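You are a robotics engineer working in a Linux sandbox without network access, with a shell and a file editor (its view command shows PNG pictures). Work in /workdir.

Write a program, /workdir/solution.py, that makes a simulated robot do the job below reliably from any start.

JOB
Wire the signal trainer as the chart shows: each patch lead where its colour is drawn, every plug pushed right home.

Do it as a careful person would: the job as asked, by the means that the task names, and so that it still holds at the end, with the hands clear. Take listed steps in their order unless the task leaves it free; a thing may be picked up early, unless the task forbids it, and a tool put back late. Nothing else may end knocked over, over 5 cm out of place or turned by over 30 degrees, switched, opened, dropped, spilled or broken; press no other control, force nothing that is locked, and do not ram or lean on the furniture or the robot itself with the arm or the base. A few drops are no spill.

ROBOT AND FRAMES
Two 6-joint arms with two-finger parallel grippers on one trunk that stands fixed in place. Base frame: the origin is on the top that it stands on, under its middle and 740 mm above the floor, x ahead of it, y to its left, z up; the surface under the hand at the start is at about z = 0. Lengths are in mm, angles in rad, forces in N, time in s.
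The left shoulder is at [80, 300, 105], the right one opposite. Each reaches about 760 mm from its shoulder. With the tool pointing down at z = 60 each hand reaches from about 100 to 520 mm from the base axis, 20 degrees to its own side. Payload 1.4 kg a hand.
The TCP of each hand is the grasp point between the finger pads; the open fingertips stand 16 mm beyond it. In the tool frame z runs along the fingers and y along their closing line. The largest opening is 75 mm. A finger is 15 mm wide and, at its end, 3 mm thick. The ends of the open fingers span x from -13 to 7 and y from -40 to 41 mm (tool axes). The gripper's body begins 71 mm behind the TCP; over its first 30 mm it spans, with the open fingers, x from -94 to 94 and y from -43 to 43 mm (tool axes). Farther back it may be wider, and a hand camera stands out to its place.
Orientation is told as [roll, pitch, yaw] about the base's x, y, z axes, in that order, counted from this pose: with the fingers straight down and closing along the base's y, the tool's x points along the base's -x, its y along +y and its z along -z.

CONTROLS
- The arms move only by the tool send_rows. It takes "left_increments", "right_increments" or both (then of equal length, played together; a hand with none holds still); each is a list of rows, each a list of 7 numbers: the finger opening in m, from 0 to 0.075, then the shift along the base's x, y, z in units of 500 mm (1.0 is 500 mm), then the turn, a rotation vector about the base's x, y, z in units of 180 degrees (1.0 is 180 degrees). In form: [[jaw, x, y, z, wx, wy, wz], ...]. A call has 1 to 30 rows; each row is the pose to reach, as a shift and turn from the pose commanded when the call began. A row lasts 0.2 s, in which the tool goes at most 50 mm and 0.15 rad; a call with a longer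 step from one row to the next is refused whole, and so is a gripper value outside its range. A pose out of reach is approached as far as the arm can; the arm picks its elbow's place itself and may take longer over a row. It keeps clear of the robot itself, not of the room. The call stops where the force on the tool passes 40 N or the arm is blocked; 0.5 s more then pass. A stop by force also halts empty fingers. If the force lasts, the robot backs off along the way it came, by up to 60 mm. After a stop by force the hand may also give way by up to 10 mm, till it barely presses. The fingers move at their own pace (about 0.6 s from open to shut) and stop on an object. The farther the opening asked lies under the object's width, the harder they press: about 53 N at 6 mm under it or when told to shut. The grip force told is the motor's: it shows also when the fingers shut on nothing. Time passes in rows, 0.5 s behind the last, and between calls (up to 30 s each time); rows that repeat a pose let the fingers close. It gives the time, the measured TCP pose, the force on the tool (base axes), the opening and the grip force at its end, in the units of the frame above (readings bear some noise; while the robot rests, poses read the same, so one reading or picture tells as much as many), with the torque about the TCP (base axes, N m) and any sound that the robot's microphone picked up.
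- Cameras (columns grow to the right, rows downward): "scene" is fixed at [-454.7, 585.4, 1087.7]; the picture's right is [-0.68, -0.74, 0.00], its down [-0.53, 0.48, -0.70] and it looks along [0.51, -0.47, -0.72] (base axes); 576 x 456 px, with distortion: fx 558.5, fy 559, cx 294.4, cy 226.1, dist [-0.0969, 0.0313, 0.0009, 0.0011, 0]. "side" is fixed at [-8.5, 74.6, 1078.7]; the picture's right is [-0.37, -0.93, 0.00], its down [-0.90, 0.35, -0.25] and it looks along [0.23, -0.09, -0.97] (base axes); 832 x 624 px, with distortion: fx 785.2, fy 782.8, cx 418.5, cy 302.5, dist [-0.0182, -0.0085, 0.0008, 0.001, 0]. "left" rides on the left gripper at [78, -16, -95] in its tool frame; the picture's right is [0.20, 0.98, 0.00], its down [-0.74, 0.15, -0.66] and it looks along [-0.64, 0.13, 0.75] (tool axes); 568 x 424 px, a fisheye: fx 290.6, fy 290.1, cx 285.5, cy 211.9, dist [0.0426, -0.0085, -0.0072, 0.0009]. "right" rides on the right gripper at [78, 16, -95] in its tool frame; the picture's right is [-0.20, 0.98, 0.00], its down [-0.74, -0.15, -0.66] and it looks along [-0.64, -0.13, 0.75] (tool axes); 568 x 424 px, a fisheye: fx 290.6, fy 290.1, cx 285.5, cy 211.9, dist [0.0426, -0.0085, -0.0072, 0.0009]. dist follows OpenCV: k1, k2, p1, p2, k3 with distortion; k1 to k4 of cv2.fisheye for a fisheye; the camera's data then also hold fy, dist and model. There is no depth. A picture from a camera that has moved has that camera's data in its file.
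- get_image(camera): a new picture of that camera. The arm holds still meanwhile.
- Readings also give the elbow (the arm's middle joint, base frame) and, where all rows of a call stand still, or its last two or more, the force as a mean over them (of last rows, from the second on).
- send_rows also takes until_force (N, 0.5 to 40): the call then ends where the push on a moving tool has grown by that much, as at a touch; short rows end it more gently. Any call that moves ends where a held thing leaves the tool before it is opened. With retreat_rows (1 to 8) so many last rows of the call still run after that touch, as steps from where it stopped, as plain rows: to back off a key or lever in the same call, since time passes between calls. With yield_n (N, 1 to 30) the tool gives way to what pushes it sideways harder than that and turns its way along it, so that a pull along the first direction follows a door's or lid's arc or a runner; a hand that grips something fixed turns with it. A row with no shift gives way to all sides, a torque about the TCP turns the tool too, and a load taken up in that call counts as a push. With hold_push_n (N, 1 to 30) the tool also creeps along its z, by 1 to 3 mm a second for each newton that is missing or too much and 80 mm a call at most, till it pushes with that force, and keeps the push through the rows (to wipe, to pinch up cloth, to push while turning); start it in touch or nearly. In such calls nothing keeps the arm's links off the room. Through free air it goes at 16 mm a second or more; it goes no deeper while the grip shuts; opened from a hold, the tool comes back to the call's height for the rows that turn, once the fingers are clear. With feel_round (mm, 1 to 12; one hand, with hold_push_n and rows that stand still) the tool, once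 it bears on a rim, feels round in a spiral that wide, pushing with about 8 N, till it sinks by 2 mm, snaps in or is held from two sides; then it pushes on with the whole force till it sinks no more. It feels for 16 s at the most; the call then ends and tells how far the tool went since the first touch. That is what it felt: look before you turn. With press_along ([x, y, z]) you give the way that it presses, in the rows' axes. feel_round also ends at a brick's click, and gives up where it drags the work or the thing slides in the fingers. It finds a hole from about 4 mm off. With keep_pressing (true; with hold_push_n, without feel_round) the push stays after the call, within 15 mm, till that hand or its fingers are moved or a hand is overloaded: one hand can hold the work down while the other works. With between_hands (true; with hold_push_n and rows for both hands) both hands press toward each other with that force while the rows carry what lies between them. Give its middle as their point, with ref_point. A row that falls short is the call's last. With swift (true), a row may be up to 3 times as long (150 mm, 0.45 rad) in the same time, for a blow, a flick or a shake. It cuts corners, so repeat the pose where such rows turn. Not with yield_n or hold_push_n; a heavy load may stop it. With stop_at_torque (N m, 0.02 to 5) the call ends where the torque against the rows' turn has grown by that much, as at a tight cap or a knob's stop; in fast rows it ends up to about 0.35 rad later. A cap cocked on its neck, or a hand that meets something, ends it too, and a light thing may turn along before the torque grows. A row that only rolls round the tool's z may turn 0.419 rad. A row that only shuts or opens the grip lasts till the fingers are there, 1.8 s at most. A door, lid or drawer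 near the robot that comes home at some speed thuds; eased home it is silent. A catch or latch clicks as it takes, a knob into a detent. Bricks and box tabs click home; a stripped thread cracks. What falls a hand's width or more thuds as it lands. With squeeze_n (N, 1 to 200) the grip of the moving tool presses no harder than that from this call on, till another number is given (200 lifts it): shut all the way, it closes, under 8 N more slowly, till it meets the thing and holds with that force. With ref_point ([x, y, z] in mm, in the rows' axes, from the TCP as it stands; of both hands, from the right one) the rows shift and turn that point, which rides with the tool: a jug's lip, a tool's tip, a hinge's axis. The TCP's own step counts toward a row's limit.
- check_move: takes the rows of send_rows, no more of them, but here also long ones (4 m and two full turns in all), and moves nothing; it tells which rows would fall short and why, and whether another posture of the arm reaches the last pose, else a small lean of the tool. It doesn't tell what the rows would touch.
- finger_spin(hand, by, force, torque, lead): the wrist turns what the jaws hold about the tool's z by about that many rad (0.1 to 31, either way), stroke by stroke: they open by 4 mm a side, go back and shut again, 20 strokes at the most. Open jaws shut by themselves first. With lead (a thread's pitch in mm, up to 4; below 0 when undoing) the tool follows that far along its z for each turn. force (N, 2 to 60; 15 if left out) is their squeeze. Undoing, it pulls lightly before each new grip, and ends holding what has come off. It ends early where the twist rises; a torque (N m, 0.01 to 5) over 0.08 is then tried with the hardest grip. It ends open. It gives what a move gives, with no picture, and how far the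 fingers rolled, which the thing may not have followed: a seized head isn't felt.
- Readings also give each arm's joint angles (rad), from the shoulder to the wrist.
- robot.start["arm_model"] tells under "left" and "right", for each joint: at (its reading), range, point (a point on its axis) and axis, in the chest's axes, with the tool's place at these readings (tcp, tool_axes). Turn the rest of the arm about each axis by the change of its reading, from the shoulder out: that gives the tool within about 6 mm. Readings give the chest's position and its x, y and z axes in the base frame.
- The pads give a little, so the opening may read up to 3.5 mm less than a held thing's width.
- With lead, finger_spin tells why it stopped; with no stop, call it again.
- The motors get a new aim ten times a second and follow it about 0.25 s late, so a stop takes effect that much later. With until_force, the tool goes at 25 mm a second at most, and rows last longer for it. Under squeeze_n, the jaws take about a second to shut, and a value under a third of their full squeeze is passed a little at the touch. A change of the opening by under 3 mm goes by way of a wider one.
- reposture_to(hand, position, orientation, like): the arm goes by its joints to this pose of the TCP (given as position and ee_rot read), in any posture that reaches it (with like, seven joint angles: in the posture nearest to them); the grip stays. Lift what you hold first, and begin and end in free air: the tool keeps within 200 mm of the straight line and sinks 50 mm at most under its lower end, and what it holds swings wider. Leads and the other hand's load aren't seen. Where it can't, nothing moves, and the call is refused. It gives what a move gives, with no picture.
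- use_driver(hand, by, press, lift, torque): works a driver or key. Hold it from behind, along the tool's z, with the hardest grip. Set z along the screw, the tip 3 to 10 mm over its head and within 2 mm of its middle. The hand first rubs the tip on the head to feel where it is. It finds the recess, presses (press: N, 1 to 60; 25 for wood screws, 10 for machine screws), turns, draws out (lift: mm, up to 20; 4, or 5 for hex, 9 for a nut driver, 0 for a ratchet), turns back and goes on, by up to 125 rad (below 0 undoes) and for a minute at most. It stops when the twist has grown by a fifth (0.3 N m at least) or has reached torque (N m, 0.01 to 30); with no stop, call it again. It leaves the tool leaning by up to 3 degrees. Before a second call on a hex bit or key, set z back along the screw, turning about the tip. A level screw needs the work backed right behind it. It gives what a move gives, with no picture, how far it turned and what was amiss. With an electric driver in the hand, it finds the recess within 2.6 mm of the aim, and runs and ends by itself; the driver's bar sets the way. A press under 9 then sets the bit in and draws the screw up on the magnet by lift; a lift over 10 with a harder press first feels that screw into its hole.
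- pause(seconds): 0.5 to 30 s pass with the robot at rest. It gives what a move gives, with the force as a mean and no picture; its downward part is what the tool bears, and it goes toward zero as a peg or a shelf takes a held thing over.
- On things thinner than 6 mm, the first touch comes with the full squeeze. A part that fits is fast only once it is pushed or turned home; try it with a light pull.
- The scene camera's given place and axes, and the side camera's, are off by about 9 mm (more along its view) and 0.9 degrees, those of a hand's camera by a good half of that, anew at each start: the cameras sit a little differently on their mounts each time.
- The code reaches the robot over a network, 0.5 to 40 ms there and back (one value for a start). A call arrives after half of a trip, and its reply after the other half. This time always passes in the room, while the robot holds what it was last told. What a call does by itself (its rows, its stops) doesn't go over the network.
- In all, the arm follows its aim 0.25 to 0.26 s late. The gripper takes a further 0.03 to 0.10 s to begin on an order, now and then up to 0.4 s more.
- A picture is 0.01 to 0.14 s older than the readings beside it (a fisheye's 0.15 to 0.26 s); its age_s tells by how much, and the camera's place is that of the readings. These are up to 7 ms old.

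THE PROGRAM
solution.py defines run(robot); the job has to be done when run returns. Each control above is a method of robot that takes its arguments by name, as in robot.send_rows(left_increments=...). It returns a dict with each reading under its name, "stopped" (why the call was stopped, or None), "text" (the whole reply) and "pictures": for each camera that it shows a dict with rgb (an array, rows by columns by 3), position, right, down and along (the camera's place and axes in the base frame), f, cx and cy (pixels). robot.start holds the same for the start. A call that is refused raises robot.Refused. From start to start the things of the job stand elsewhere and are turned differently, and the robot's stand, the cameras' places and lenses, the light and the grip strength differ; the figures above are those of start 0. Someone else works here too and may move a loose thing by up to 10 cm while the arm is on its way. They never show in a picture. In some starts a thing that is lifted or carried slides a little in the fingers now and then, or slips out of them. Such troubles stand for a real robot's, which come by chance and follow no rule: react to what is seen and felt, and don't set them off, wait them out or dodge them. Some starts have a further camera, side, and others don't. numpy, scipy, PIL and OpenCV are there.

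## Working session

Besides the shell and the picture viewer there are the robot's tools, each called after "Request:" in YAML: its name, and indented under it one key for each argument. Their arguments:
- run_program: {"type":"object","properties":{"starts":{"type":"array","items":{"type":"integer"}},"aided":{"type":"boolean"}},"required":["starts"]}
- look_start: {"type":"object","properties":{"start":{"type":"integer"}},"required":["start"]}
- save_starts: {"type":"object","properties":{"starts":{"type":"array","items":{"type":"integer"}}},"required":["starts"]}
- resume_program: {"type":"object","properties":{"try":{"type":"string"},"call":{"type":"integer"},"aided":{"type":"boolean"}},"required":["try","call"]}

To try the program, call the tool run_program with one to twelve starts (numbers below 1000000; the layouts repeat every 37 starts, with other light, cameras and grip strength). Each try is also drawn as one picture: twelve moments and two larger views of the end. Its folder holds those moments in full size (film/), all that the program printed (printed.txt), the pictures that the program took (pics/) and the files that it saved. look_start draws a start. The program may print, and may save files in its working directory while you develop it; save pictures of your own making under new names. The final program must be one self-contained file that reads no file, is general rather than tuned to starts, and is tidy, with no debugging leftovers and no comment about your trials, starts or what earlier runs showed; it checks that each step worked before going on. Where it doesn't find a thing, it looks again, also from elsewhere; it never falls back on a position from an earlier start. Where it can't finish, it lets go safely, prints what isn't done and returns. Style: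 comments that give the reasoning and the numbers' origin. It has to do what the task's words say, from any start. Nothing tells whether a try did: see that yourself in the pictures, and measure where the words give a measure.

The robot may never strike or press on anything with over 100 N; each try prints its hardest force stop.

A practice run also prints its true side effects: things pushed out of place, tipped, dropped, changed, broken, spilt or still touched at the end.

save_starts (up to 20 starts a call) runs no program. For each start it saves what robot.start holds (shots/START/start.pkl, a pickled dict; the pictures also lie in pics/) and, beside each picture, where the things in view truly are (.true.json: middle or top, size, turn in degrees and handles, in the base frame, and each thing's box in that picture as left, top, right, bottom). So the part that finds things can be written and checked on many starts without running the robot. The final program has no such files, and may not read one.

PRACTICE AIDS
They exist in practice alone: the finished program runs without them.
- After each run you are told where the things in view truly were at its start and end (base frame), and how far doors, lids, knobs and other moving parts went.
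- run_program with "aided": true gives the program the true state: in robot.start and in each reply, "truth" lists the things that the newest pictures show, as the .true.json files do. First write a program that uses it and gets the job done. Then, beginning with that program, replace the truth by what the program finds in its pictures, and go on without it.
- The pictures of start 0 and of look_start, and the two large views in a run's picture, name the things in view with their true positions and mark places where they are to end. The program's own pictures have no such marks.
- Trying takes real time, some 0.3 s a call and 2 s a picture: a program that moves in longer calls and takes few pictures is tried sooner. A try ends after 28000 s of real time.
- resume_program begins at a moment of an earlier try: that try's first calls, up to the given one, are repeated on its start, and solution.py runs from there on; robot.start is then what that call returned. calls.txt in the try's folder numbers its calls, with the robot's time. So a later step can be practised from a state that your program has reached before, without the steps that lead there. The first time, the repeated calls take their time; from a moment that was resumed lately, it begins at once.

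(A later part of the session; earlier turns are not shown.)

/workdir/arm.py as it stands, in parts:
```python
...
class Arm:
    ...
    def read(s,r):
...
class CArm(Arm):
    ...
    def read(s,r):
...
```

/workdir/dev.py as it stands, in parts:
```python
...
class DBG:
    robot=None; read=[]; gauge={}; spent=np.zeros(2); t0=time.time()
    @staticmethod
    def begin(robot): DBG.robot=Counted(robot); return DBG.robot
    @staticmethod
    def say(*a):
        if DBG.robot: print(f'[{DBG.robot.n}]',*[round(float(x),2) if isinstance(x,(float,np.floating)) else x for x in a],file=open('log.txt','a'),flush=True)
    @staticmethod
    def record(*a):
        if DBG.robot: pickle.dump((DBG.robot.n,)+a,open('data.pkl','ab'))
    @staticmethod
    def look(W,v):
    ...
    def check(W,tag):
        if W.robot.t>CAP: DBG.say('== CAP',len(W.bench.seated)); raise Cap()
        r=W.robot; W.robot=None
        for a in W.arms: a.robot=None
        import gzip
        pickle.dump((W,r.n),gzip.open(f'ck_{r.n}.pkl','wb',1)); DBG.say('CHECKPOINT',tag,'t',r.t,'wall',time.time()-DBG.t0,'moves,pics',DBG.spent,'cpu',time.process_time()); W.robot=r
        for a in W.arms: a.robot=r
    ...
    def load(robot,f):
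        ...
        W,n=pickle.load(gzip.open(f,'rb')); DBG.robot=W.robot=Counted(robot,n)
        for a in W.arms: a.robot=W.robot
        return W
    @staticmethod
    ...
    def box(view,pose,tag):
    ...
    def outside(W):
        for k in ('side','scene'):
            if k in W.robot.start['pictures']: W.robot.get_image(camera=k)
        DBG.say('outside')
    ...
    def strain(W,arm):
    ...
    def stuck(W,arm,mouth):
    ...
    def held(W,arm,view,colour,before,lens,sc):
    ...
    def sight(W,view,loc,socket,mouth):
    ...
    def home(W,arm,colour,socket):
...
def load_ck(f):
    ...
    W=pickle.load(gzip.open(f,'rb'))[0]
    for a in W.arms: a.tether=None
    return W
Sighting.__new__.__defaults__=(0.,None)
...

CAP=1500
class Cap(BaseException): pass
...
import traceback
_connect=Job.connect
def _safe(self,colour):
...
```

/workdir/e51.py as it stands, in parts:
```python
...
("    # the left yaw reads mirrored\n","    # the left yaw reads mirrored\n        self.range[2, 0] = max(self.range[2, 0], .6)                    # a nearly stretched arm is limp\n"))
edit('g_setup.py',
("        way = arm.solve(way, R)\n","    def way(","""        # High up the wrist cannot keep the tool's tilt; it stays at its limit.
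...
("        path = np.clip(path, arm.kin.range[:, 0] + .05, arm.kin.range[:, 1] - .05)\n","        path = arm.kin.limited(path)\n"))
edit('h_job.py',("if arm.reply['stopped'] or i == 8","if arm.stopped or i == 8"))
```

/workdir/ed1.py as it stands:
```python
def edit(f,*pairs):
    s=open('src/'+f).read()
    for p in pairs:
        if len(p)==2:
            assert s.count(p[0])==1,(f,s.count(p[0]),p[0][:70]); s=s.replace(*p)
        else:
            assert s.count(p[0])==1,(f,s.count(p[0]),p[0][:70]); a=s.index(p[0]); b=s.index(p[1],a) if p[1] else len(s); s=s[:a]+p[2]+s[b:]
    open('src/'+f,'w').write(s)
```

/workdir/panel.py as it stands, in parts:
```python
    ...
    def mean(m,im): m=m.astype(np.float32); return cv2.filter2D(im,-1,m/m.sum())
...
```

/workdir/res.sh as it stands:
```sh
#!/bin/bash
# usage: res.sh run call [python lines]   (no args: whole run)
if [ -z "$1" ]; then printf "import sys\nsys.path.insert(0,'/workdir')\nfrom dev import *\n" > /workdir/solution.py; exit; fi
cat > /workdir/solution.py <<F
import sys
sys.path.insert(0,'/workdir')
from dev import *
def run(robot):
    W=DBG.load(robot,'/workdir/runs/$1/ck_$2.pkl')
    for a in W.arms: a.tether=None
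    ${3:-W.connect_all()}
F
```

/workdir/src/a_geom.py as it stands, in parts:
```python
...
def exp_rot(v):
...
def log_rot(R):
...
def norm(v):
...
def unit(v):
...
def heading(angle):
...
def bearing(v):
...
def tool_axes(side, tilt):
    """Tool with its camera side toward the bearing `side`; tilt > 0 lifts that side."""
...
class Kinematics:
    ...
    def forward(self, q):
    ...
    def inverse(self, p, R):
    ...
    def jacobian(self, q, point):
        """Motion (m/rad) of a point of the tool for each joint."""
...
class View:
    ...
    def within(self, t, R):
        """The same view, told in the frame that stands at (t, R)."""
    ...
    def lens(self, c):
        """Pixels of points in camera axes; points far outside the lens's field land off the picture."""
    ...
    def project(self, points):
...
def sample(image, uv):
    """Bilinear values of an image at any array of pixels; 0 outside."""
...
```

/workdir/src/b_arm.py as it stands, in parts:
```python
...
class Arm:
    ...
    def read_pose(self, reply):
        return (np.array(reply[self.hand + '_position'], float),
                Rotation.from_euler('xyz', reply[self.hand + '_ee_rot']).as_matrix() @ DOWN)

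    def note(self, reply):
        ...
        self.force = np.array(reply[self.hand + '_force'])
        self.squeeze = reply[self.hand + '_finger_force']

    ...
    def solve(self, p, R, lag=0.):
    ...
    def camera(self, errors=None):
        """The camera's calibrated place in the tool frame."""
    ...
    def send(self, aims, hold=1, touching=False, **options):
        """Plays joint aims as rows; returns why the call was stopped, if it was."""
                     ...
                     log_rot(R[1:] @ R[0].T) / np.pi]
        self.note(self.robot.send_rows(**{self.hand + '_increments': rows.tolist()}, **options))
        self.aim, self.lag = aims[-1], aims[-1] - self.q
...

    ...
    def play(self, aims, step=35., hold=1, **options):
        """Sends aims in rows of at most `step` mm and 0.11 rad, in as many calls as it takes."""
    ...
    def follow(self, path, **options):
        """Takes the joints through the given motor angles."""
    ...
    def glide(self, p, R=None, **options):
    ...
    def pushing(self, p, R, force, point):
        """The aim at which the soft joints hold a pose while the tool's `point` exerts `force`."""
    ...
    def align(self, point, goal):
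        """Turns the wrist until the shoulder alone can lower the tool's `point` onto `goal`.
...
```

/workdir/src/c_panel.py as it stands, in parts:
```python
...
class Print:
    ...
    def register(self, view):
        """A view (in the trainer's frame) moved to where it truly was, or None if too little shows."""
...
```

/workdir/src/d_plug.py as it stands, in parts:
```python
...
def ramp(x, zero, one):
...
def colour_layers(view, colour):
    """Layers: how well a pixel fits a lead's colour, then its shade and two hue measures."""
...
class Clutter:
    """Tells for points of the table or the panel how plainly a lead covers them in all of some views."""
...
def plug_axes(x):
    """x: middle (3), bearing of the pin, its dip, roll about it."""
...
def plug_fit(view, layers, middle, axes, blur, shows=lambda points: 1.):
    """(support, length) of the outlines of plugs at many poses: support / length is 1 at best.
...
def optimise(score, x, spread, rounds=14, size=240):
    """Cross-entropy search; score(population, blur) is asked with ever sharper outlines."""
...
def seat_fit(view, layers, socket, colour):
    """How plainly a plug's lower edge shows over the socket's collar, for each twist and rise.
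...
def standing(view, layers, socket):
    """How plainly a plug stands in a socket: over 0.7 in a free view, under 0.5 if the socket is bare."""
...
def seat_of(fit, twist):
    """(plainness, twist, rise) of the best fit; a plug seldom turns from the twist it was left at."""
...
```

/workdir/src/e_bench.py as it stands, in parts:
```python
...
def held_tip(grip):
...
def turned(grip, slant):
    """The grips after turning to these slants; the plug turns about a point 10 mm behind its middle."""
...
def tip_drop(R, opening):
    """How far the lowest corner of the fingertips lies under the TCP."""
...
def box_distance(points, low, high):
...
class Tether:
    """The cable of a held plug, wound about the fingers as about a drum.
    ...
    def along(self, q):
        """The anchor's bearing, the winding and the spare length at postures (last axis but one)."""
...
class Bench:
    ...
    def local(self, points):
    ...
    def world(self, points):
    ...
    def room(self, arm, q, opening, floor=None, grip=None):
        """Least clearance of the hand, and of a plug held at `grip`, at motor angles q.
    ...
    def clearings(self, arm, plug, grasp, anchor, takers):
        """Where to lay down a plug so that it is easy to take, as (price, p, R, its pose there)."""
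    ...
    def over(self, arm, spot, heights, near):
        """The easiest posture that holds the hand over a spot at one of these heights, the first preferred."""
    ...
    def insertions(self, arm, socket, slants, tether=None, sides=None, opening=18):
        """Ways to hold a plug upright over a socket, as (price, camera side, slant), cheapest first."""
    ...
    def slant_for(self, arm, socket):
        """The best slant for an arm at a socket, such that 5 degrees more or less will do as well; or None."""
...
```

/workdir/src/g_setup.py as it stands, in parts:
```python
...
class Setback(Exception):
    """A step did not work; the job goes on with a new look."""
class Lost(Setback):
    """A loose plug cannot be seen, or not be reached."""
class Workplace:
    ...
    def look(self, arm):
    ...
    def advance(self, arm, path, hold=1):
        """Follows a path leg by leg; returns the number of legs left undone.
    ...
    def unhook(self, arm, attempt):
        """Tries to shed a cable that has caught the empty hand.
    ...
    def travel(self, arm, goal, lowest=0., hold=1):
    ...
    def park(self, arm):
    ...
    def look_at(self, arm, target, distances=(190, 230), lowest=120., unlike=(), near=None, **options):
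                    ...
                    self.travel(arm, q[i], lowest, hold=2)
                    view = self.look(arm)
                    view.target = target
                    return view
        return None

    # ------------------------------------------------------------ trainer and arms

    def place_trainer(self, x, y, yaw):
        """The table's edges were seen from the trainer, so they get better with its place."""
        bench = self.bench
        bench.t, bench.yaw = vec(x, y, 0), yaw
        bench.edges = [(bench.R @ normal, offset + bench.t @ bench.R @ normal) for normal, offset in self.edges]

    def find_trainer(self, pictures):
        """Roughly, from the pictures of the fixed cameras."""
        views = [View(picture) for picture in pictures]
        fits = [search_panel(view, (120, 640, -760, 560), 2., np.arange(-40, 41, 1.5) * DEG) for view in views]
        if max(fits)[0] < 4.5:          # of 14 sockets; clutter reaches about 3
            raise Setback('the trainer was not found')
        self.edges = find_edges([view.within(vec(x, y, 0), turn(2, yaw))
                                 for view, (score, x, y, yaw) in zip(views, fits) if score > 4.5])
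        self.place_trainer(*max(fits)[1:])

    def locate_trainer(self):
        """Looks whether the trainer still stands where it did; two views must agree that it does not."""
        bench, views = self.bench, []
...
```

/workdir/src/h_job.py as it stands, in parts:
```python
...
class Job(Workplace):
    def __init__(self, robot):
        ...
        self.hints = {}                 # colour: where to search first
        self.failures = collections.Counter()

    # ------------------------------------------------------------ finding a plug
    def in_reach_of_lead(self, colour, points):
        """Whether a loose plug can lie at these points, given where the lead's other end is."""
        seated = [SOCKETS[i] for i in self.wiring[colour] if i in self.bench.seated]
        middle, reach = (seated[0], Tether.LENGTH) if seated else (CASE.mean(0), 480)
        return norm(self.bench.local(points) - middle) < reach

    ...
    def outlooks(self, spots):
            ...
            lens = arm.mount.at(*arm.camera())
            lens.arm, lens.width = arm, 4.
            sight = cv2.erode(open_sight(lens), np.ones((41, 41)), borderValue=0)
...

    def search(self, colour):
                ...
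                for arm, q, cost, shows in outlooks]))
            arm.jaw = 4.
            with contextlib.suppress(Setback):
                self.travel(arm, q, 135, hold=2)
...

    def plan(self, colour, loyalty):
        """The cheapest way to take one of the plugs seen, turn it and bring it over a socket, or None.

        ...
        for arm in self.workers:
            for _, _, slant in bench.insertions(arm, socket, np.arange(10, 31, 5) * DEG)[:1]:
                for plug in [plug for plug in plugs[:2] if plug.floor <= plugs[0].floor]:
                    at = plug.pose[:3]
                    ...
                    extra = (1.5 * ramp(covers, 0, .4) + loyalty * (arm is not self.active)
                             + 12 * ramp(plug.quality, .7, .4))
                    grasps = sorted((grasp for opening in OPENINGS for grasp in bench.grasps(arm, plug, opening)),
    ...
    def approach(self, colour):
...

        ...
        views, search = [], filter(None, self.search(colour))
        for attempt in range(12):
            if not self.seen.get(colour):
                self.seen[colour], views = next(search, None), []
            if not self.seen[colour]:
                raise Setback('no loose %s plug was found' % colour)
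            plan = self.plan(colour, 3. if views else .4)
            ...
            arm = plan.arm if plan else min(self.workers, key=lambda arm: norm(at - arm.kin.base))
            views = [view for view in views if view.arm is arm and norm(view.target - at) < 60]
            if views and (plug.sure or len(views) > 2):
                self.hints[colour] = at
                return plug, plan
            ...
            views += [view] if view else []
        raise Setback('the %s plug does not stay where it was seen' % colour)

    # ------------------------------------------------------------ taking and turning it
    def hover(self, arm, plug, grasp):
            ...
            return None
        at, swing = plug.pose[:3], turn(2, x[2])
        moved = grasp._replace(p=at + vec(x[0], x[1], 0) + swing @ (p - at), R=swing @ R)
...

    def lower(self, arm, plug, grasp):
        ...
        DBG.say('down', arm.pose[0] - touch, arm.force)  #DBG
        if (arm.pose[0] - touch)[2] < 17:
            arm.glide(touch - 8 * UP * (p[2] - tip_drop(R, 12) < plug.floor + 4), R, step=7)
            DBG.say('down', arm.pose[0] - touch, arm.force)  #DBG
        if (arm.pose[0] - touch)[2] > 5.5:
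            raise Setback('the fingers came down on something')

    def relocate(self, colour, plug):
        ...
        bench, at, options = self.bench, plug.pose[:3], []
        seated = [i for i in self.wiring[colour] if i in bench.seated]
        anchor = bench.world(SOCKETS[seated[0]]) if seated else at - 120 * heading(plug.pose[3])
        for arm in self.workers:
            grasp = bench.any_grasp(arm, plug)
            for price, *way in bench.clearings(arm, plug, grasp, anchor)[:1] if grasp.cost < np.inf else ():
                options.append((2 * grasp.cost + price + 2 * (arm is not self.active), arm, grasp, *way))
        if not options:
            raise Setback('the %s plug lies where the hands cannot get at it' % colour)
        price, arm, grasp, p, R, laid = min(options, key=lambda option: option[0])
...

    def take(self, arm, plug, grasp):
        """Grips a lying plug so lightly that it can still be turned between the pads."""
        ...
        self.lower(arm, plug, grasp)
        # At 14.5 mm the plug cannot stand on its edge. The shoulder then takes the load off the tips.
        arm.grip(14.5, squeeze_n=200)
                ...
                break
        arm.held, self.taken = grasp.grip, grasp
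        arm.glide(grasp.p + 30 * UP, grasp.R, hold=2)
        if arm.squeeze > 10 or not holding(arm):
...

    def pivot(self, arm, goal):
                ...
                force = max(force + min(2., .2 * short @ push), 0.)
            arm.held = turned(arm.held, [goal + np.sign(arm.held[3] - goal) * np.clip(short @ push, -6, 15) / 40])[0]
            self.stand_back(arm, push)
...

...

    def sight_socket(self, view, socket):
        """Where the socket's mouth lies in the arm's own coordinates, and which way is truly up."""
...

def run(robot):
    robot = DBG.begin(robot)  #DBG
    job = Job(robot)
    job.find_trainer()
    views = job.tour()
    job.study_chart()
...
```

```bash
cd /workdir && cat > e52.py <<'EOF'
from ed1 import edit
edit('h_job.py',
("        self.failures = collections.Counter()\n","""        self.tried = collections.defaultdict(list)      # colour: where a plug was taken in vain
        self.failures = collections.Counter()           # colour: setbacks since its last plug went in
        self.tangled = set()            # colours whose second plug is better laid out anew
        self.colour = self.taken = None                 # the lead in work, and how its plug was taken

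    def bare(self, colour):
        return [socket for socket in self.wiring[colour] if socket not in self.bench.seated]

    def filled(self, colour):
        return [socket for socket in self.wiring[colour] if socket in self.bench.seated]

    def takers(self, colour):
        \"\"\"The arms that can fill any socket that a lead still needs.\"\"\"
        return [arm for arm in self.workers
                if all(self.bench.slant_for(arm, socket) for socket in self.bare(colour))] or self.workers
"""),
("""        seated = [SOCKETS[i] for i in self.wiring[colour] if i in self.bench.seated]
        middle, reach = (seated[0], Tether.LENGTH) if seated else (CASE.mean(0), 480)
""","""        filled = self.filled(colour)
        middle, reach = (SOCKETS[filled[0]], Tether.LENGTH) if filled else (MIDDLE, 480)
"""),
("lens.arm, lens.width = arm, 4.","lens.arm, lens.width = arm, SHUT"),
("""            arm.jaw = 4.
            with contextlib""","""            arm.jaw = SHUT
            with contextlib"""),
("    def plan(self, colour, loyalty):","""    def jinx(self, colour, plug):
        \"\"\"A surcharge for each time that taking a plug from there came to nothing.\"\"\"
        return sum(3.5 for at in self.tried[colour] if norm(at - plug.pose[:3]) < 28)

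    def plan(self, colour, loyalty):"""),
("""            for _, _, slant in bench.insertions(arm, socket, np.arange(10, 31, 5) * DEG)[:1]:
""","""            for slant in filter(None, [bench.slant_for(arm, socket)]):
"""),
("+ 12 * ramp(plug.quality, .7, .4))","+ 12 * ramp(plug.quality, .7, .4) + self.jinx(colour, plug))"),
("                raise Setback('no loose %s plug was found' % colour)","                raise Lost('no loose %s plug was found' % colour)"),
("""            views = [view for view in views if view.arm is arm and norm(view.target - at) < 60]
            if views and (plug.sure or len(views) > 2):
""","""            views = [view for view in views if view.arm is arm and norm(view.t - at) < 260]
            if views and (plug.sure or len(views) > 2) or attempt > 7:
"""),
("""        raise Setback('the %s plug does not stay where it was seen' % colour)
""",""),
("""        for attempt in range(12):
            if not self.seen.get(colour):""","""        for attempt in range(9):
            if not self.seen.get(colour):"""),
("        view = self.look(arm)\n        layers = colour_layers(view, self.colour)\n","        at, swing = plug.pose[:3]",'''        view = self.look(arm)
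        layers = colour_layers(view, self.colour)
        if not bench.shown(view.t, plug.pose[None, :3])[0]:
            return grasp

        def outline(x, blur):
            poses = plug.pose + x @ np.eye(6)[[0, 1, 3]]
            return plug_fit(view, layers, poses[:, :3], plug_axes(poses), blur,
                            lambda points: sample(view.sight, view.project(points)))

        def fit(doubt):
            def score(x, blur):
                support, length = outline(x, blur)
                return support - .2 * length - ((x / doubt) ** 2).sum(1)
            x = optimise(score, np.zeros(3), doubt)
            return np.divide(*np.add(outline(x[None], 1.5), [[0], [10]]))[0], x
        # The hand may have brushed the cable on its way; a plug that has moved far must show plainly.
        quality, x = fit(np.array([3, 3, .15]))
        if quality < .7 * plug.quality:
            quality, x = max((quality, x), fit(np.array([8, 8, .25])), key=lambda found: found[0])
        DBG.say('over it', x * [1, 1, 1 / DEG], 'q %.2f of %.2f' % (quality, plug.quality))  #DBG
        DBG.box(view, plug.pose + x @ np.eye(6)[[0, 1, 3]], 'over')  #DBG
        if quality < np.interp(norm(x[:2]), [6, 9], [.5, .75]) * plug.quality or norm(x[:2]) > 16 or abs(x[2]) > 25 * DEG:
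            return None
'''),
("        if (arm.pose[0] - touch)[2] < 17:\n","        if (arm.pose[0] - touch)[2] > 5.5:",'''        for beyond in np.array([8, 8, 14]) * (p[2] - tip_drop(R, 12) < plug.floor + 4):
            if arm.force[2] > 9:        # going down freely, friction shows as 2 to 4 N
                break
            arm.glide(touch - beyond * UP, R, step=7)
            DBG.say('down', arm.pose[0] - touch, arm.force)  #DBG
            if (arm.pose[0] - touch)[2] < 3:
                break
'''),
("""        seated = [i for i in self.wiring[colour] if i in bench.seated]
        anchor = bench.world(SOCKETS[seated[0]]) if seated else at - 120 * heading(plug.pose[3])
""","""        filled, takers = self.filled(colour), self.takers(colour)
        anchor = bench.world(SOCKETS[filled[0]]) if filled else at - 120 * heading(plug.pose[3])
"""),
("bench.clearings(arm, plug, grasp, anchor)[:1]","bench.clearings(arm, plug, grasp, anchor, takers)[:1]"),
("raise Setback('the %s plug lies where the hands cannot get at it' % colour)","raise Lost('the %s plug lies where the hands cannot get at it' % colour)"),
("        # At 14.5 mm the plug cannot stand on its edge.","        arm.held, self.taken = grasp.grip, grasp\n",'''        for aside in (4, -4, 4, None):
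            self.close_lightly(arm)
            DBG.say('gripped', arm.pose[0] - grasp.p, arm.width, arm.squeeze)  #DBG
            if 9.5 < arm.width < 13.2:
                break
            if arm.width < 9.5 or aside is None:
                raise Setback('the plug was not gripped by its sides')
            # It is wedged on its edges and would slip out. Pushed from another side it falls flat.
            arm.grip(22., squeeze_n=200)
            arm.glide(grasp.p + aside * grasp.R[:, 1] - 3 * UP, grasp.R, step=4)
'''),
("    def take(self, arm, plug, grasp):",'''    def close_lightly(self, arm):
        """Shuts the fingers with 4 N, while the shoulder takes the load off their tips."""
        ease, eased = np.array([0, -.5, 0, 0, 0, 0]) * PLAY, 0
        arm.send([arm.q + ease], touching=True)
        arm.grip(14.5, squeeze_n=200)   # too narrow for the plug to stand on its edge
        for _ in range(8):
            arm.grip(0., squeeze_n=4)
            if arm.squeeze > 9 and arm.width > 9:   # a grip can be made harder but not lighter
                arm.grip(14.8, squeeze_n=200)
            elif arm.width > 12.5 and eased < 3:    # the fingertips still rub on the table
                arm.send([arm.q + arm.lag + ease], touching=True)
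                eased += 1
            else:
                break

    def take(self, arm, plug, grasp):'''),
("            arm.held = turned(arm.held, [goal + np.sign","""            if short @ push > 18:
                raise Setback('the hand was held back from the wall')
            arm.held = turned(arm.held, [goal + np.sign"""),
("    def sight_socket(self","def run(robot):",'''    def place_view(self, view):
        """A view in the trainer's frame, placed by the panel's print; None if cables hide that."""
        return self.print.register(view.within(self.bench.t, self.bench.R))

    def sight_socket(self, view, socket):
        """Where the socket's mouth lies in the arm's own coordinates, and which way is truly up."""
        placed, expected = self.place_view(view), self.bench.world(SOCKETS[socket])
        if placed is None:              # the calibration alone is good to 2 mm
            DBG.say('no print')  #DBG
            return expected, UP
        mouth = view.t + view.R @ placed.R.T @ (SOCKETS[socket] - placed.t)
        self.shaken |= norm(mouth - expected) > 6
        DBG.sight(self, view, placed, socket, mouth)  #DBG
        return mouth, view.R @ placed.R.T @ UP

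    def depth(self, arm, mouth):
        """How far the pin's tip is under the socket's mouth."""
        p, R = arm.pose
        return (mouth - p - R @ held_tip(arm.held))[2]

    def bear(self, arm, pose, rise, force):
        """Aims the hand `rise` mm higher than it is, on the upright through a pose, with an upward force on top."""
        goal, R = np.r_[pose[0][:2], arm.pose[0][2] + rise], pose[1]
        lead = PLAY * np.clip((arm.solve(goal + 5 * np.sign(rise) * UP, R) - arm.solve(goal, R)) / .003, -1, 1)
        arm.play([arm.pushing(goal, R, force * UP, held_tip(arm.held)) + lead], step=5, touching=True)

    def press(self, arm, mouth, forces):
        """Pushes the plug straight down where it stands, with one force after another till it has snapped."""
        pose = arm.pose
        for force in forces:
            snapped = 'snap' in arm.sounds
            self.bear(arm, pose, -2, -force)
            DBG.say('press', force, arm.pose[0] + arm.pose[1] @ held_tip(arm.held) - mouth, arm.force, arm.sounds)  #DBG
            if snapped:
                break
        return self.depth(arm, mouth)

    def peck(self, arm, aim, R, height):
        """Lowers the pin's tip onto a point, and on till it bears with about 7 N."""
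        tip = held_tip(arm.held)
        arm.glide(aim + height * UP - R @ tip, R, step=5)
        change = arm.align(tip, aim)
        start = arm.q + arm.lag - PLAY * [0, 0, 0, 1, 1, 0]
        end, lever = start.copy(), abs(arm.kin.jacobian(arm.q, tip)[2, 1])
        end[1] = arm.q[1] + change[1] + PLAY[1] + 7 * lever / STIFFNESS[1] + .005 / lever
        arm.send(np.linspace(start, end, 9), touching=True)
        DBG.say('peck', norm(change[3:5]) * 190, arm.pose[0] + arm.pose[1] @ tip - aim, arm.force)  #DBG

    def caught(self, arm):
        """Whether the pin is in a hole: then the hand cannot be swayed, though it does not press."""
        (p, R), tip, places = arm.pose, held_tip(arm.held), []
        for force in (2.5, -2.5, 0):
            arm.play([arm.pushing(p, R, force * unit(R[:, 1] * [1, 1, 0]), tip)], touching=True)
            places.append(arm.pose[0] + arm.pose[1] @ tip)
        DBG.say('sway', norm(places[0] - places[1]))  #DBG
        return norm(places[0] - places[1]) < 7

    def push_home(self, arm, mouth):
        """Pushes until the plug snaps home. If it jams, it is gripped anew, as the socket has it.

        If it still resists, a cable is under its shoulder, and more force would only hide that.
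        """
        for attempt in range(2):
            self.press(arm, mouth, (12, 14, 16, 18, 20))
            arm.play([arm.q], touching=True)
            if 'snap' in arm.sounds:
                return True
            DBG.stuck(self, arm, mouth)  #DBG
            if attempt or not self.caught(arm):
                return False
            arm.grip(17.)
            arm.grip(0.)

    def rises(self, placed, sockets):
        """{socket: how far its plug stands proud}, for those of {socket: colour} that a view shows well."""
        layers = {colour: colour_layers(placed, colour) for colour in HUES}
        seats = {i: seat_of(seat_fit(placed, layers, i, colour), self.bench.twists.get(i, 0.)) for i, colour in sockets.items()}
        DBG.say('rises', *['%d:%.1f/%d' % (i, rise, plain * 100) for i, (plain, _, rise) in seats.items() if plain > .1])  #DBG
        return {i: rise for i, (plain, _, rise) in seats.items() if plain > .25}

    def stands_proud(self, arm, socket):
        """Opens the fingers and looks at the plug: it also snaps with a cable under its shoulder."""
        DBG.home(self, arm, self.colour, socket)  #DBG
        self.bench.twists[socket] = bearing(arm.pose[1][:, 1]) - self.bench.yaw
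        arm.grip(24., squeeze_n=200)
        placed = self.place_view(self.look(arm))
        return bool(placed) and self.rises(placed, {socket: self.colour}).get(socket, 0) > PROUD

    def withdraw(self, arm, mouth):
        """Pulls the pin out, no higher than it must. The socket's springs hold it over the last 8 mm."""
        pose, force = arm.pose, 6. * (self.depth(arm, mouth) > 11)
        for _ in range(10):
            depth = self.depth(arm, mouth)
            if depth < -1.5:
                return
            self.bear(arm, pose, 3 if depth > 11 else depth + 4, force)
            DBG.say('pull', force, self.depth(arm, mouth), arm.force)  #DBG
            force = 0. if self.depth(arm, mouth) < min(depth - 3, 11) else min(force + 4, 28)
        raise Setback('the plug does not come out')

    def stir(self, arm, mouth, R, reach):
        """Sweeps a cable off a socket, in four strokes outward with the pin's tip just over the panel.

        An arch that the plug's shoulder has carried down slips off and springs up beside it.
        """
        bench, tip, height = self.bench, R @ held_tip(arm.held), 3.5
        DBG.say('== STIR', reach)  #DBG
        for way in heading(bench.random.uniform(0, 2 * np.pi) + np.array([0, 2, 1, 3]) * np.pi / 2):
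            spots = mouth + np.linspace(5, reach, 8)[:, None] * way
            free = ((bench.room(arm, arm.solve(spots - tip, R), 12, TOP, arm.held) > -2)
                    & (box_distance(bench.local(spots) * [1, 1, .5], *CASE) < -5))
            far = spots[max(np.cumprod(free).sum() - 1, 0)]
            arm.follow(arm.solve(np.array([spots[0], far, far, spots[0]]) + height * UP - tip, R), step=9, touching=True)
            height = np.clip(height + .7 * (3.5 + self.depth(arm, mouth)), -1, 8)
            DBG.say('stroke', far - mouth, 'end', arm.pose[0] + arm.pose[1] @ held_tip(arm.held) - mouth, arm.force)  #DBG

    def seat(self, arm, socket, side, stirs=0):
        """From just over a socket: finds it with the pin's tip, pushes the plug home and lets go."""
        distance_doubt, misses, doubts = 2., 0, 0
        while misses < 9 and stirs < 6:
            view, _ = self.inspect(arm, np.array([2, .6, 2, 4 * DEG]), distance_doubt, 30. if misses < 2 else 15.)
            if not upright(arm.held, 6 * DEG):
                raise Setback('the plug turned in the fingers')
            mouth, up = self.sight_socket(view, socket)
            R = exp_rot(np.cross(UP, up)) @ tool_axes(side, -arm.held[3])
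            arm.sounds = ''
            # The mouth takes the pin from 1.5 mm off. After two misses, the tip tries all round it.
            self.peck(arm, mouth + 2.2 * (misses > 1) * heading(2.4 * misses), R, 6 if stirs else 9)
            depth = self.press(arm, mouth, [10])
            found = depth > 7.5 or depth > 2 and self.caught(arm)
            if not found:
                # The tip stood on the panel, and that tells how far from the camera it is.
                ray = unit(held_tip(arm.held) - arm.camera()[0])
                arm.held = arm.held + np.r_[ray * .7 * np.clip(depth - 2, -5, 3) / (R @ ray)[2], 0]
                distance_doubt, misses = .2, misses + 1
            elif self.push_home(arm, mouth):
                if not self.stands_proud(arm, socket) or doubts == 3:
                    self.bench.seated[socket] = self.colour
                    DBG.say('== SEATED', self.colour, socket)  #DBG
                    return self.let_go(arm)
                DBG.say('== PROUD', self.colour, socket)  #DBG
                arm.grip(0.)
                doubts += 1
            self.withdraw(arm, mouth)
            if found or misses % 3 == 0:
                self.stir(arm, mouth, R, (18, 26, 36, 45)[stirs % 4])
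                distance_doubt, stirs = 2., stirs + 1
            # Once a cable has been in the way, the plug stays low, where it cannot get over it again.
            arm.glide(mouth + (7 if stirs else 20) * UP - R @ held_tip(arm.held), R, hold=2)
        raise Setback('the plug did not go into socket %s' % LABELS[socket])

    def insert(self, arm, socket):
        """Carries the upright plug to a socket and seats it."""
        bench = self.bench
        for _, side, _ in bench.insertions(arm, socket, arm.held[3:], arm.tether)[:1]:
            R = tool_axes(side, -arm.held[3])
            p = bench.world(SOCKETS[socket]) + 20 * UP - R @ held_tip(arm.held)
            self.travel(arm, arm.solve(p, R), 140, hold=2)
            DBG.say('hover', bench.local(arm.pose[0]) - bench.local(p), 'side', (side - bench.yaw) / DEG, 'wound, spare', arm.tether and np.array(arm.tether.along(arm.q[None]))[1:, 0] / [DEG, 1])  #DBG
            if norm(arm.pose[0] - p) > 16:
                raise Setback('the cable holds the hand back')
            return self.seat(arm, socket, side)
        raise Setback('the hand cannot hold the plug over socket %s' % LABELS[socket])

    def let_go(self, arm):
        arm.held = arm.tether = self.taken = None
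        arm.grip(24., squeeze_n=200)
        arm.glide(arm.pose[0] + 45 * UP, step=12)

    def connect(self, colour):
        """Puts one loose plug of a lead into one of its sockets."""
        moves = doubts = 0
        while True:
            plug, plan = self.approach(colour)
            if plan and plan.grasp.cost + self.jinx(colour, plug) < (7, 10, 15, 99)[moves]:
                DBG.say('== PLAN', colour, plan.socket, plan.arm.hand, 'cost', plan.grasp.cost, plan.cost, 'slant', plan.grasp.grip[3] / DEG, 'at', self.bench.local(plug.pose[:3]), 'open', plan.grasp.opening, 'roll', plan.grasp.R[2, 1] / DEG)  #DBG
                # If a plug does not show well from right above twice over, the fingers will tell.
                grasp = self.hover(plan.arm, plug, plan.grasp) or doubts and plan.grasp
                if grasp:
                    break
                self.seen[colour] = [plug._replace(sure=False)]
                doubts += 1
            elif moves < 3:
                self.relocate(colour, plug)
                moves += 1
            else:
                raise Lost('the %s plug lies where the hands cannot take it' % colour)
        arm = plan.arm
        self.tried[colour].append(plug.pose[:3])
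        self.take(arm, plug, grasp)
        arm.tether = plan.tether
        for _ in range(3):
            smooth_swing = self.pivot(arm, plan.slant)
            plain = self.inspect(arm, np.array([3, .7, 3, 7 * DEG]), trust=10. * smooth_swing)[1]
            if upright(arm.held) and (plain or smooth_swing) and self.bench.insertions(arm, plan.socket, arm.held[3:]):
                break
        else:
            raise Setback('the plug did not turn upright')
        arm.grip(0., squeeze_n=200)
        self.insert(arm, plan.socket)
        self.failures[colour], self.tried[colour] = 0, []

    # ------------------------------------------------------------ checking and mending

    def examine(self, sockets):
        """Looks at {socket: colour} from several sides and notes which have their plug.

        Returns those whose plugs stand proud.
        """
        bench, views = self.bench, []
        shown, rises, aimed = collections.defaultdict(list), collections.defaultdict(list), collections.Counter()

        def doubtful(i):
            sure = len(rises[i]) > 2 or len(rises[i]) == 2 and max(rises[i]) <= PROUD
            return aimed[i] < 3 and not (sure and max(shown[i], default=0) > .6)
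        while any(map(doubtful, sockets)):
            socket = min(filter(doubtful, sockets), key=lambda i: len(rises[i]) + aimed[i])
            aimed[socket] += 1
            target = bench.world(SOCKETS[socket])
            arm = min(self.workers, key=lambda arm: norm(target - arm.kin.base) + 150 * (arm is not self.active))
            arm.jaw = SHUT
            view = self.look_at(arm, target, (220, 250), 155, unlike=views, tilts=(-35, -25, -15))
            views += [view] if view else []
            placed = view and self.place_view(view)
            if placed:
                for i, rise in self.rises(placed, sockets).items():
                    rises[i].append(rise)
                for i, colour in sockets.items():
                    if sample(placed.sight, placed.project(SOCKETS[i] + np.outer([0, 26], UP))).all():
                        shown[i].append(standing(placed, colour_layers(placed, colour), i))
        DBG.say('== EXAMINED', len(views), {i: (np.round(np.array(shown[i]) * 10).astype(int).tolist(), np.array(rises[i]).tolist()) for i in sockets})  #DBG
        for i, colour in sockets.items():
            if max(shown[i], default=0) > .7:
                bench.seated[i] = colour
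            elif len(shown[i]) > 2 and max(shown[i]) < .45:
                bench.seated.pop(i, None)
        return [i for i in sockets if i in bench.seated and len(rises[i]) > 1
                and sorted(rises[i])[(len(rises[i]) - 1) // 2] > PROUD]

    def unplug(self, socket):
        """Grips a seated plug by its sides and pulls it just out; returns arm, camera side, mouth and axes."""
        bench = self.bench
        sides = bench.yaw + bench.twists.get(socket, 0.) + np.arange(4) * np.pi / 2
        colour = bench.seated.pop(socket)
        try:
            ways = [(cost + 2 * (arm is not self.active), arm, side, slant) for arm in self.workers for cost, side, slant
                    in bench.insertions(arm, socket, np.arange(12, 31, 3) * DEG, sides=sides, opening=24)[:1]]
            if not ways:
                raise Setback('the plug in socket %s cannot be gripped' % LABELS[socket])
            _, arm, side, slant = min(ways, key=lambda way: way[0])
            body, grip = (COLLAR_HEIGHT + HALF_BODY[0]) * UP, PAD + GRIP_BACK * vec(np.sin(slant), 0, np.cos(slant))
            R, arm.jaw = tool_axes(side, -slant), 24.
            self.travel(arm, arm.solve(bench.world(SOCKETS[socket]) + body + 40 * UP - R @ grip, R), hold=2)
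            mouth, up = self.sight_socket(self.look(arm), socket)
            R = exp_rot(np.cross(UP, up)) @ R
            p = mouth + body - R @ grip
            for _ in range(3):
                arm.glide(p, R, step=7)
                DBG.say('about it', arm.pose[0] - p, arm.force)  #DBG
                if norm(arm.pose[0] - p) < 3.5 or arm.force[2] > 9:
                    break
            if norm(arm.pose[0] - p) > 7:
                raise Setback('the fingers did not get about the plug')
            arm.grip(0., squeeze_n=200)
            if not holding(arm):
                raise Setback('the fingers missed the plug')
            p, axes = arm.pose
            arm.held = np.r_[(mouth + body - p) @ axes * [1, 0, 1], slant]
            self.withdraw(arm, mouth)
        except Setback:
            bench.seated[socket], arm.held = colour, None
            raise
        return arm, side, mouth, R

    def reseat(self, socket):
        """Frees the cable that is pinched under a plug."""
        DBG.say('== RESEAT', socket)  #DBG
        arm, side, mouth, R = self.unplug(socket)
        self.stir(arm, mouth, R, 26)
        arm.glide(mouth + 7 * UP - R @ held_tip(arm.held), R, hold=2)
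        self.seat(arm, socket, side, stirs=1)

    def open_spot(self, arm):
        """A place for the free end of the lead in work, clear in all recent views."""
        clutters = [Clutter(self.bench, [view]) for view in self.recent]
        return self.bench.open_spot(arm, (self.filled(self.colour) + self.bare(self.colour))[0],
                                    lambda points: np.max([clutter(points) for clutter in clutters], 0),
                                    self.takers(self.colour))

    def rehang(self, colour):
        """Pulls out a lead's only seated plug, lifts the whole lead, lays its free end down in the
        open and seats the plug again."""
        DBG.say('== REHANG', colour)  #DBG
        bench = self.bench
        self.tangled.discard(colour)
        self.examine({socket: colour for socket in self.wiring[colour]})
        if len(self.filled(colour)) != 1:
            return
        socket, spot = self.filled(colour)[0], self.open_spot(self.active or self.workers[-1])
        arm, _, mouth, _ = self.unplug(socket)
        self.seen[colour], self.hints[colour], self.tried[colour] = [], spot, []
        # With its plugs the lead hangs down 390 mm; it has to clear the arches of the others.
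        self.travel(arm, bench.over(arm, mouth, (500, 470, 440), arm.q), 140)
        DBG.outside(self)  #DBG
        for place, heights in ((spot, (500, 470, 440)), (spot, (330, 300)), ((spot + mouth) / 2, (230, 200))):
            if self.advance(arm, [bench.over(arm, place, heights, arm.q)]):
                raise Setback('the lead is caught')
            DBG.say('hang', bench.local(place), bench.local(arm.pose[0]), arm.q * 100)  #DBG
            DBG.outside(self)  #DBG
        self.insert(arm, socket)

    def recover(self):
        """After a setback: lays a held plug down and lets go. Where it was taken is best, as the way
        back unwinds its cable."""
        arm = self.active
        if arm is None:
            return
        arm.play([arm.q], touching=True, hold=0)
        for taken in (self.taken, None) if arm.held is not None and holding(arm) else ():
            with contextlib.suppress(Setback):
                p, R = (taken.p, taken.R) if taken else arm.place(self.bench.over(arm, self.open_spot(arm), (45, 60), arm.q))
                self.travel(arm, arm.solve(p + UP * max(8, 8 - (p + R @ held_tip(arm.held))[2]), R))
                break
        if arm.held is not None:
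            self.hints[self.colour] = arm.pose[0] * [1, 1, 0]
        if arm.width < 20 and arm.jaw != SHUT or arm.pose[0][2] < 60:
            self.let_go(arm)

    # ------------------------------------------------------------ the whole job

    def attempt(self, colour, step, subject):
        """Runs one step of the work on a lead. After a setback, the hands are left free for the next."""
        DBG.check(self, colour)  #DBG
        self.colour, self.bench.restless = colour, 1.5 * min(self.failures[colour], 2)
        try:
            if self.shaken:
                self.locate_trainer()
            return step(subject)
        # A refused call, an empty choice or a degenerate fit is a setback like any other.
        except (Setback, self.robot.Refused, LookupError, ValueError) as setback:
            DBG.setback(self, setback)  #DBG
            self.failures[colour] += 1
            if isinstance(setback, Lost) or self.failures[colour] % 4 == 3:
                self.tangled.add(colour)
            self.shaken = True
            self.recover()

    def in_time(self):
        return max(arm.reply['time'] for arm in self.arms) < 7000

    def wire(self, views):
        for colour in self.wiring:
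            for view in views:
                self.seen[colour] = [plug for plug in self.plugs_in(view, colour) if plug.floor == 0]
                if self.seen[colour]:
                    break
        self.connect_all()

    def connect_all(self):
        """Works until an examination finds every plug home; a stubborn lead is put off till the next round."""
        # Leads between the middle sockets go first, before other cables lie across these. The black
        # and the white one are the hardest to see on the panel and go last.
        order = sorted(self.wiring, key=lambda colour: (
            ['black', 'white'].index(colour) if colour in ('black', 'white') else -1,
            abs(SOCKETS[list(self.wiring[colour]), 1]).sum()))
        sockets = {socket: colour for colour in order for socket in self.wiring[colour]}
        reseated = collections.Counter()
        for patience in range(5, 60, 4):
            for colour in order:
                while self.bare(colour) and self.failures[colour] < patience and self.in_time():
                    tangled = colour in self.tangled and self.filled(colour)
                    self.attempt(colour, self.rehang if tangled else self.connect, colour)
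            if len(self.bench.seated) == len(sockets):
                self.proud = self.attempt(order[0], self.examine, sockets)
                mend = [socket for socket in self.proud or () if reseated[socket] < 4]
                if self.proud is not None and not mend and len(self.bench.seated) == len(sockets):
                    return
                for socket in mend if self.in_time() else ():
                    reseated[socket] += 1
                    self.attempt(sockets[socket], self.reseat, socket)

    def finish(self):
        """Takes the hands clear and tells what is left undone."""
        DBG.say('== DONE', len(self.bench.seated), 't', DBG.robot.t)  #DBG
        if self.active:
            self.park(self.active)
        undone = ['the %s plug is not in %s' % (colour, LABELS[i]) for colour in self.wiring for i in self.bare(colour)]
        undone += ['the plug in %s may not be right home' % LABELS[i] for i in self.proud or ()]
        print('Not done: ' + '; '.join(undone or ['no lead is plugged in']) if undone or not self.wiring
              else 'All leads are plugged in as the chart shows.')


'''),
("    job.find_trainer()\n",None,'''    try:
        job.wire(job.prepare())
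    except (Setback, robot.Refused) as setback:
        print('Stopped:', setback)
    job.finish()
'''),
("        self.colour = self.taken = None   ","        self.proud = None               # sockets whose plugs were not right home when last examined\n        self.colour = self.taken = None   "),
)
edit('g_setup.py',("""                    view = self.look(arm)
                    view.target = target
                    return view
""","""                    return self.look(arm)
"""))
s=open('dev.py').read()
a=s.index("    @staticmethod\n    def strain(W,arm):"); b=s.index("    @staticmethod\n    def stuck")
s=s[:a]+'''    @staticmethod
    def snag(W,arm,left,legs):
        DBG.say('== SNAG',left,legs,arm.stopped or '',((abs(arm.aim-arm.q)-PLAY)*1e3).round(),'tcp',W.bench.local(arm.pose[0]).round(),'F',arm.force)
        if DBG.shots<8: DBG.shots+=1; DBG.outside(W)
    @staticmethod
    def setback(W,e):
        if not isinstance(e,Setback): DBG.say('BUG',traceback.format_exc()[-900:])
        DBG.say('SETBACK',e); DBG.outside(W)
'''+s[b:]
s=s[:s.index("_connect=Job.connect")]+'''def _guard(f):
    def g(self,*a):
        try: return f(self,*a)
        except (Setback,LookupError,ValueError): raise
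        except Exception:
            DBG.say('BUG',traceback.format_exc()[-900:]); raise Setback('bug')
    return g
for _n in ('connect','rehang','reseat','examine','locate_trainer'): setattr(Job,_n,_guard(getattr(Job,_n)))
def upgrade(W):
    b=W.bench
    if not hasattr(W,'tried'):
        W.tried=collections.defaultdict(list); W.tangled=set(); W.proud=None; W.taken=None; W.recent=collections.deque(maxlen=10); W.shaken=False
        b.twists={}; W.edges=[(vec(e[0],e[1],0),e[2]) for e in b.edges]; W.place_trainer(*b.t[:2],b.yaw)
        for a in W.arms: a.kin.range[2,0]=.6
    return W
'''
s=s.replace("        for a in W.arms: a.robot=W.robot\n        return W","        for a in W.arms: a.robot=W.robot\n        return upgrade(W)")
s=s.replace("    for a in W.arms: a.tether=None\n    return W","    for a in W.arms: a.tether=None\n    return upgrade(W)")
s=s.replace("        r=W.robot; W.robot=None\n","        r=W.robot; W.robot=None; keep=W.recent; W.recent=collections.deque(maxlen=10)\n").replace("time.process_time()); W.robot=r","time.process_time()); W.robot=r; W.recent=keep")
open('dev.py','w').write(s)
EOF
python3 e52.py && python3 -c "import dev" && cat sm.py t26.py
```

```text
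import sys,glob,re,collections
# compact story of each run
T=collections.Counter()
for d in sorted(glob.glob(f'runs/{sys.argv[1]}_start*'),key=lambda d:int(d.split('start')[1])):
    if sys.argv[2:] and d.split('start')[1] not in sys.argv[2:]: continue
    o=[]
    for l in open(d+'/log.txt'):
        m=re.match(r'\[(\d+)\] *(.*)',l)
        if not m: continue
        n,t=m.groups(); w=t.split()
        if t.startswith('== PLAN'): o.append(f'{w[2][:3]}{w[3]}{w[4][0].upper()}@{n}')
        elif t.startswith('== MOVE'): o.append(f'MV@{n}')
        elif t.startswith('== SWEEP'): o.append('sw')
        elif t.startswith('== '): o.append(t[3:20])
        elif t.startswith('SETBACK'):
            k=[b for a,b in(('came down','down'),('not gripped','grip'),('slipped','slip'),('no loose','lost'),('cannot get','noget'),('cannot take','notake'),('held up','heldup'),('no clear','noway'),('holds the hand','taut'),('did not go','nogo'),('turned in','turned'),('not turn','noturn'),('no wall','nowall'),('not stay','nostay'),('missed','missed'),('bug','BUG'),('','?')) if a in t][0]; o.append('!'+k); T[k]+=1
        elif t.startswith('heard pop'): o.append('POP')
        elif t.startswith('heard snap'): o.append('✓')
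        elif t.startswith('STOP') and 'force' in t: o.append('FORCE@'+n)
    print(d.split('start')[1]+':',' '.join(o).replace(' ✓','✓'))
print(dict(T))
from dev import *
# offline smoke test of the planners on a recorded state
W=load_ck(sorted(glob.glob('runs/034_start9/ck_4*.pkl'))[2]); b=W.bench
R=[r for r in records('runs/034_start9') if r[1]=='view']
v=unslim([r for r in R if r[0]==416][0][2]); v.arm=W.arms[1]
t=time.time(); P=W.plugs_in(v,'white'); print([show(W,p) for p in P],time.time()-t)
for arm in W.workers:
    t=time.time(); g=b.any_grasp(arm,P[0]); print(arm.hand,g.cost,g.opening,time.time()-t)
    if g.cost<np.inf: c=b.clearings(arm,P[0],g,b.world(SOCKETS[12])); print([(round(x[0],1),b.local(x[3].pose[:3])) for x in c[:3]],time.time()-t)
spots=b.world(grid(-400,260,-420,421,16.).reshape(-1,3)); spots[:,2]=b.floor(spots)+6; spots=spots[W.in_reach_of_lead('white',spots)&(b.clearance(spots)>3)]
t=time.time(); O=list(W.outlooks(spots)); print(len(spots),len(O),time.time()-t); S=np.array([o[3] for o in O]); print('never',(S.max(0)<.3).mean()); u=np.ones(len(spots))
for k in range(10): i=(S@u).argmax(); u*=1-.85*S[i]; print(round(u.mean(),2),end=' ')
```

```bash
cd /workdir && cat > e53.py <<'EOF'
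from ed1 import edit
edit('h_job.py',
("                self.seen[colour] = [plug._replace(sure=False)]\n                doubts += 1","                doubts += 1"),
("        self.failures[colour], self.tried[colour] = 0, []\n","        self.failures[colour], self.tried[colour] = 0, []\n        self.tangled.discard(colour)\n"),
("""        if arm.width < 20 and arm.jaw != SHUT or arm.pose[0][2] < 60:
            self.let_go(arm)
""","        self.let_go(arm)\n"),
("        arm.glide(arm.pose[0] + 45 * UP, step=12)\n","        arm.glide(arm.pose[0] + np.clip(135 - arm.pose[0][2], 0, 45) * UP, step=12)\n"),
("""        \"\"\"Pulls the pin out, no higher than it must. The socket's springs hold it over the last 8 mm.\"\"\"
""","""        \"\"\"Pulls the pin out, no higher than it must; the socket's springs hold it from 11 mm down.

        Returns whether it came.
        \"\"\"
"""),
("""            if depth < -1.5:
                return
""","""            if depth < -1.5:
                return True
"""),
("        raise Setback('the plug does not come out')\n","        return False\n"),
("            elif self.push_home(arm, mouth):\n","            if found or misses % 3 == 0:",'''            elif self.push_home(arm, mouth):
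                if not self.stands_proud(arm, socket) or doubts == 3:
                    return self.leave_in(arm, socket)
                DBG.say('== PROUD', self.colour, socket)  #DBG
                arm.grip(0.)
                doubts += 1
            if not self.withdraw(arm, mouth) and found:
                return self.leave_in(arm, socket)       # the last examination will judge it
'''),
("    def seat(self, arm, socket, side, stirs=0):",'''    def leave_in(self, arm, socket):
        DBG.say('== SEATED', self.colour, socket)  #DBG
        self.bench.seated[socket] = self.colour
        self.let_go(arm)

    def seat(self, arm, socket, side, stirs=0):'''),
("            self.withdraw(arm, mouth)\n        except Setback:","            if not self.withdraw(arm, mouth):\n                raise Setback('the plug does not come out')\n        except Setback:"),
)
s=open('sm.py').read()
s=s.replace("elif t.startswith('== SWEEP'): o.append('sw')","elif t.startswith('== STIR'): o.append('st')\n        elif t.startswith('== SEATED'): o.append('=')\n        elif t.startswith('== SNAG'): o.append('SNAG@'+n)\n        elif t.startswith('peck'): o.append('.')\n        elif t.startswith('BUG'): o.append('BUG@'+n)\n        elif t.startswith('== EXAM'): o.append('EXAM@'+n)")
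s=s.replace("' '.join(o).replace(' ✓','✓')","' '.join(o).replace(' ✓','✓').replace(' .','.').replace(' =','=').replace('.✓=','✓')")
open('sm.py','w').write(s)
EOF
python3 e53.py; cat > mock.py <<'E'
from dev import *
import sys,tempfile
class Mock:
    class Refused(Exception): pass
    def __init__(s,W,start,pics):
        s.start=start; s.W=W; s.pics=pics; s.cmd={a.hand:a.kin.forward(a.q+a.lag) for a in W.arms}; s.q={a.hand:a.q.copy() for a in W.arms}; s.w={a.hand:24. for a in W.arms}; s.t=0; s.K={a.hand:a.kin for a in W.arms}; s.heard=''
    def reply(s):
        r=dict(stopped=None,text='',time=s.t,heard=s.heard)
        for h in s.q:
            p,R=s.K[h].forward(s.q[h]); r[h+'_position']=p; r[h+'_ee_rot']=Rotation.from_matrix(R@DOWN).as_euler('xyz'); r[h+'_width']=s.w[h]; r[h+'_force']=[0,0,0]; r[h+'_finger_force']=4
        return r
    def send_rows(s,**k):
        h='left' if 'left_increments' in k else 'right'; rows=np.array(k[h+'_increments']); p0,R0=s.cmd[h]; assert 1<=len(rows)<=30
        lp,lR=p0,R0
        for r in rows:
            p,R=p0+500*r[1:4],exp_rot(r[4:]*np.pi)@R0; assert norm(p-lp)<50 and norm(log_rot(R@lR.T))<.15,(norm(p-lp),norm(log_rot(R@lR.T))); lp,lR=p,R
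            a=s.K[h].inverse(p,R); s.q[h]=np.clip(s.q[h],a-PLAY,a+PLAY)
        s.cmd[h]=p,R; s.w[h]=r[0]*1e3 if r[0]>0 else 11.5; s.t+=.2*len(rows)+.5
        return s.reply()
    def get_image(s,camera):
        r=s.reply(); r['pictures']={camera:s.pics[camera]}; return r
def mocked(run,ck,start):
    W=load_ck(f'/workdir/runs/{run}/ck_{ck}.pkl'); st=pickle.load(open(f'/workdir/shots/{start}/start.pkl','rb'))
    pics=dict(st['pictures']); os.makedirs('/tmp/mock',exist_ok=True); os.chdir('/tmp/mock'); open('log.txt','w'); open('data.pkl','w')
    M=Mock(W,st,pics); W.robot=DBG.begin(M)
    for a in W.arms: a.robot=W.robot
    return W,M
E
cat > t45.py <<'E'
from mock import *
W,M=mocked('036_start13',291,13); b=W.bench; print(b.seated); arm=W.workers[0]
import traceback
def T(name,f):
    t=time.time(); n=DBG.robot.n; t0=M.t
    try: r=f()
    except Setback as e: r=e
    print(name,repr(r)[:80],'calls',DBG.robot.n-n,'sim %.0f cpu %.1f'%(M.t-t0,time.time()-t))
W.colour='yellow'
T('locate',W.locate_trainer)
T('examine',lambda:W.examine({3:'yellow'})); b.seated[3]='yellow'
for k in range(4): T('unhook',lambda:W.unhook(arm,k))
M.heard='snap'
T('reseat',lambda:W.reseat(3)); T('recover',W.recover); b.seated.pop(3,None)
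W.examine=lambda s:[]
T('rehang',lambda:W.rehang('yellow')); T('recover',W.recover)
W.colour='red'; T('connect',lambda:W.connect('red')); T('recover',W.recover); T('finish',W.finish)
E
python3 t45.py; grep -E "hang|==|stroke" /tmp/mock/log.txt | cut -c1-150 | head -40
```

```text
{11: 'green', 2: 'green', 8: 'yellow', 3: 'yellow'}
locate None calls 13 sim 15 cpu 1.6
examine [] calls 9 sim 11 cpu 0.2
unhook None calls 5 sim 6 cpu 0.0
unhook None calls 5 sim 6 cpu 0.0
unhook None calls 3 sim 6 cpu 0.0
unhook None calls 4 sim 8 cpu 0.0
reseat None calls 25 sim 39 cpu 0.8
recover None calls 3 sim 3 cpu 0.0
rehang None calls 46 sim 48 cpu 2.5
recover None calls 3 sim 3 cpu 0.0
connect Lost('no loose red plug was found') calls 76 sim 94 cpu 7.0
recover None calls 3 sim 2 cpu 0.0
Not done: the red plug is not in 24 V; the red plug is not in SENSOR +; the yellow plug is not in OUT 1; the blue plug is not in COM 1; the blue plug is not in MOTOR -; the white plug is not in OUT 3; the white plug is not in LAMP +; the black plug is not in COM 2; the black plug is not in LAMP -
finish None calls 4 sim 7 cpu 0.0
[22] == EXAMINED 3 {3: ([], [])}
[22] == UNHOOK 0
[27] == UNHOOK 1
[32] == UNHOOK 2
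[35] == UNHOOK 3
[39] == RESEAT 3
[47] == STIR 26
[48] stroke [ -6.7 -25.1   0. ] end [-1.5 -5.6  3.6] [0 0 0]
[49] stroke [ 5.1 19.3  0. ] end [1.5 5.6 3.4] [0 0 0]
[50] stroke [25.1 -6.7  0. ] end [ 4.3 -3.1  3.5] [0 0 0]
[51] stroke [-25.1   6.7   0. ] end [-4.6  1.9  3.7] [0 0 0]
[62] == SEATED yellow 3
[67] == REHANG yellow
[87] hang [-170.2  251.6    0. ] [-169.6  251.5  499.8] [111.5 -21.2  69.2 143.5 215.1  10.9]
[92] hang [-170.2  251.6    0. ] [-170.5  252.   330. ] [ 98.5 -61.  168.4 110.2 197.8  18.1]
[96] hang [-118.5  182.8   25.5] [-119.1  183.8  230.1] [ 58.2 -54.4 193.  109.2 198.2  37.2]
[111] == SEATED yellow 8
[195] == DONE 3 t 241.5
```

```bash
cd /workdir && python3 - <<'E'
s=open('dev.py').read()
s=s.replace("CAP=1500","CAP=1900")
s=s.replace("        if W.robot.t>CAP:","        if W.robot.t>CAP or open('log.txt').read().count('] BUG')>2 or W.robot.t>600 and not W.bench.seated:")
open('dev.py','w').write(s)
E
./res.sh; cat solution.py; rm -rf old037; cp -r src old037
```

```text
import sys
sys.path.insert(0,'/workdir')
from dev import *
```

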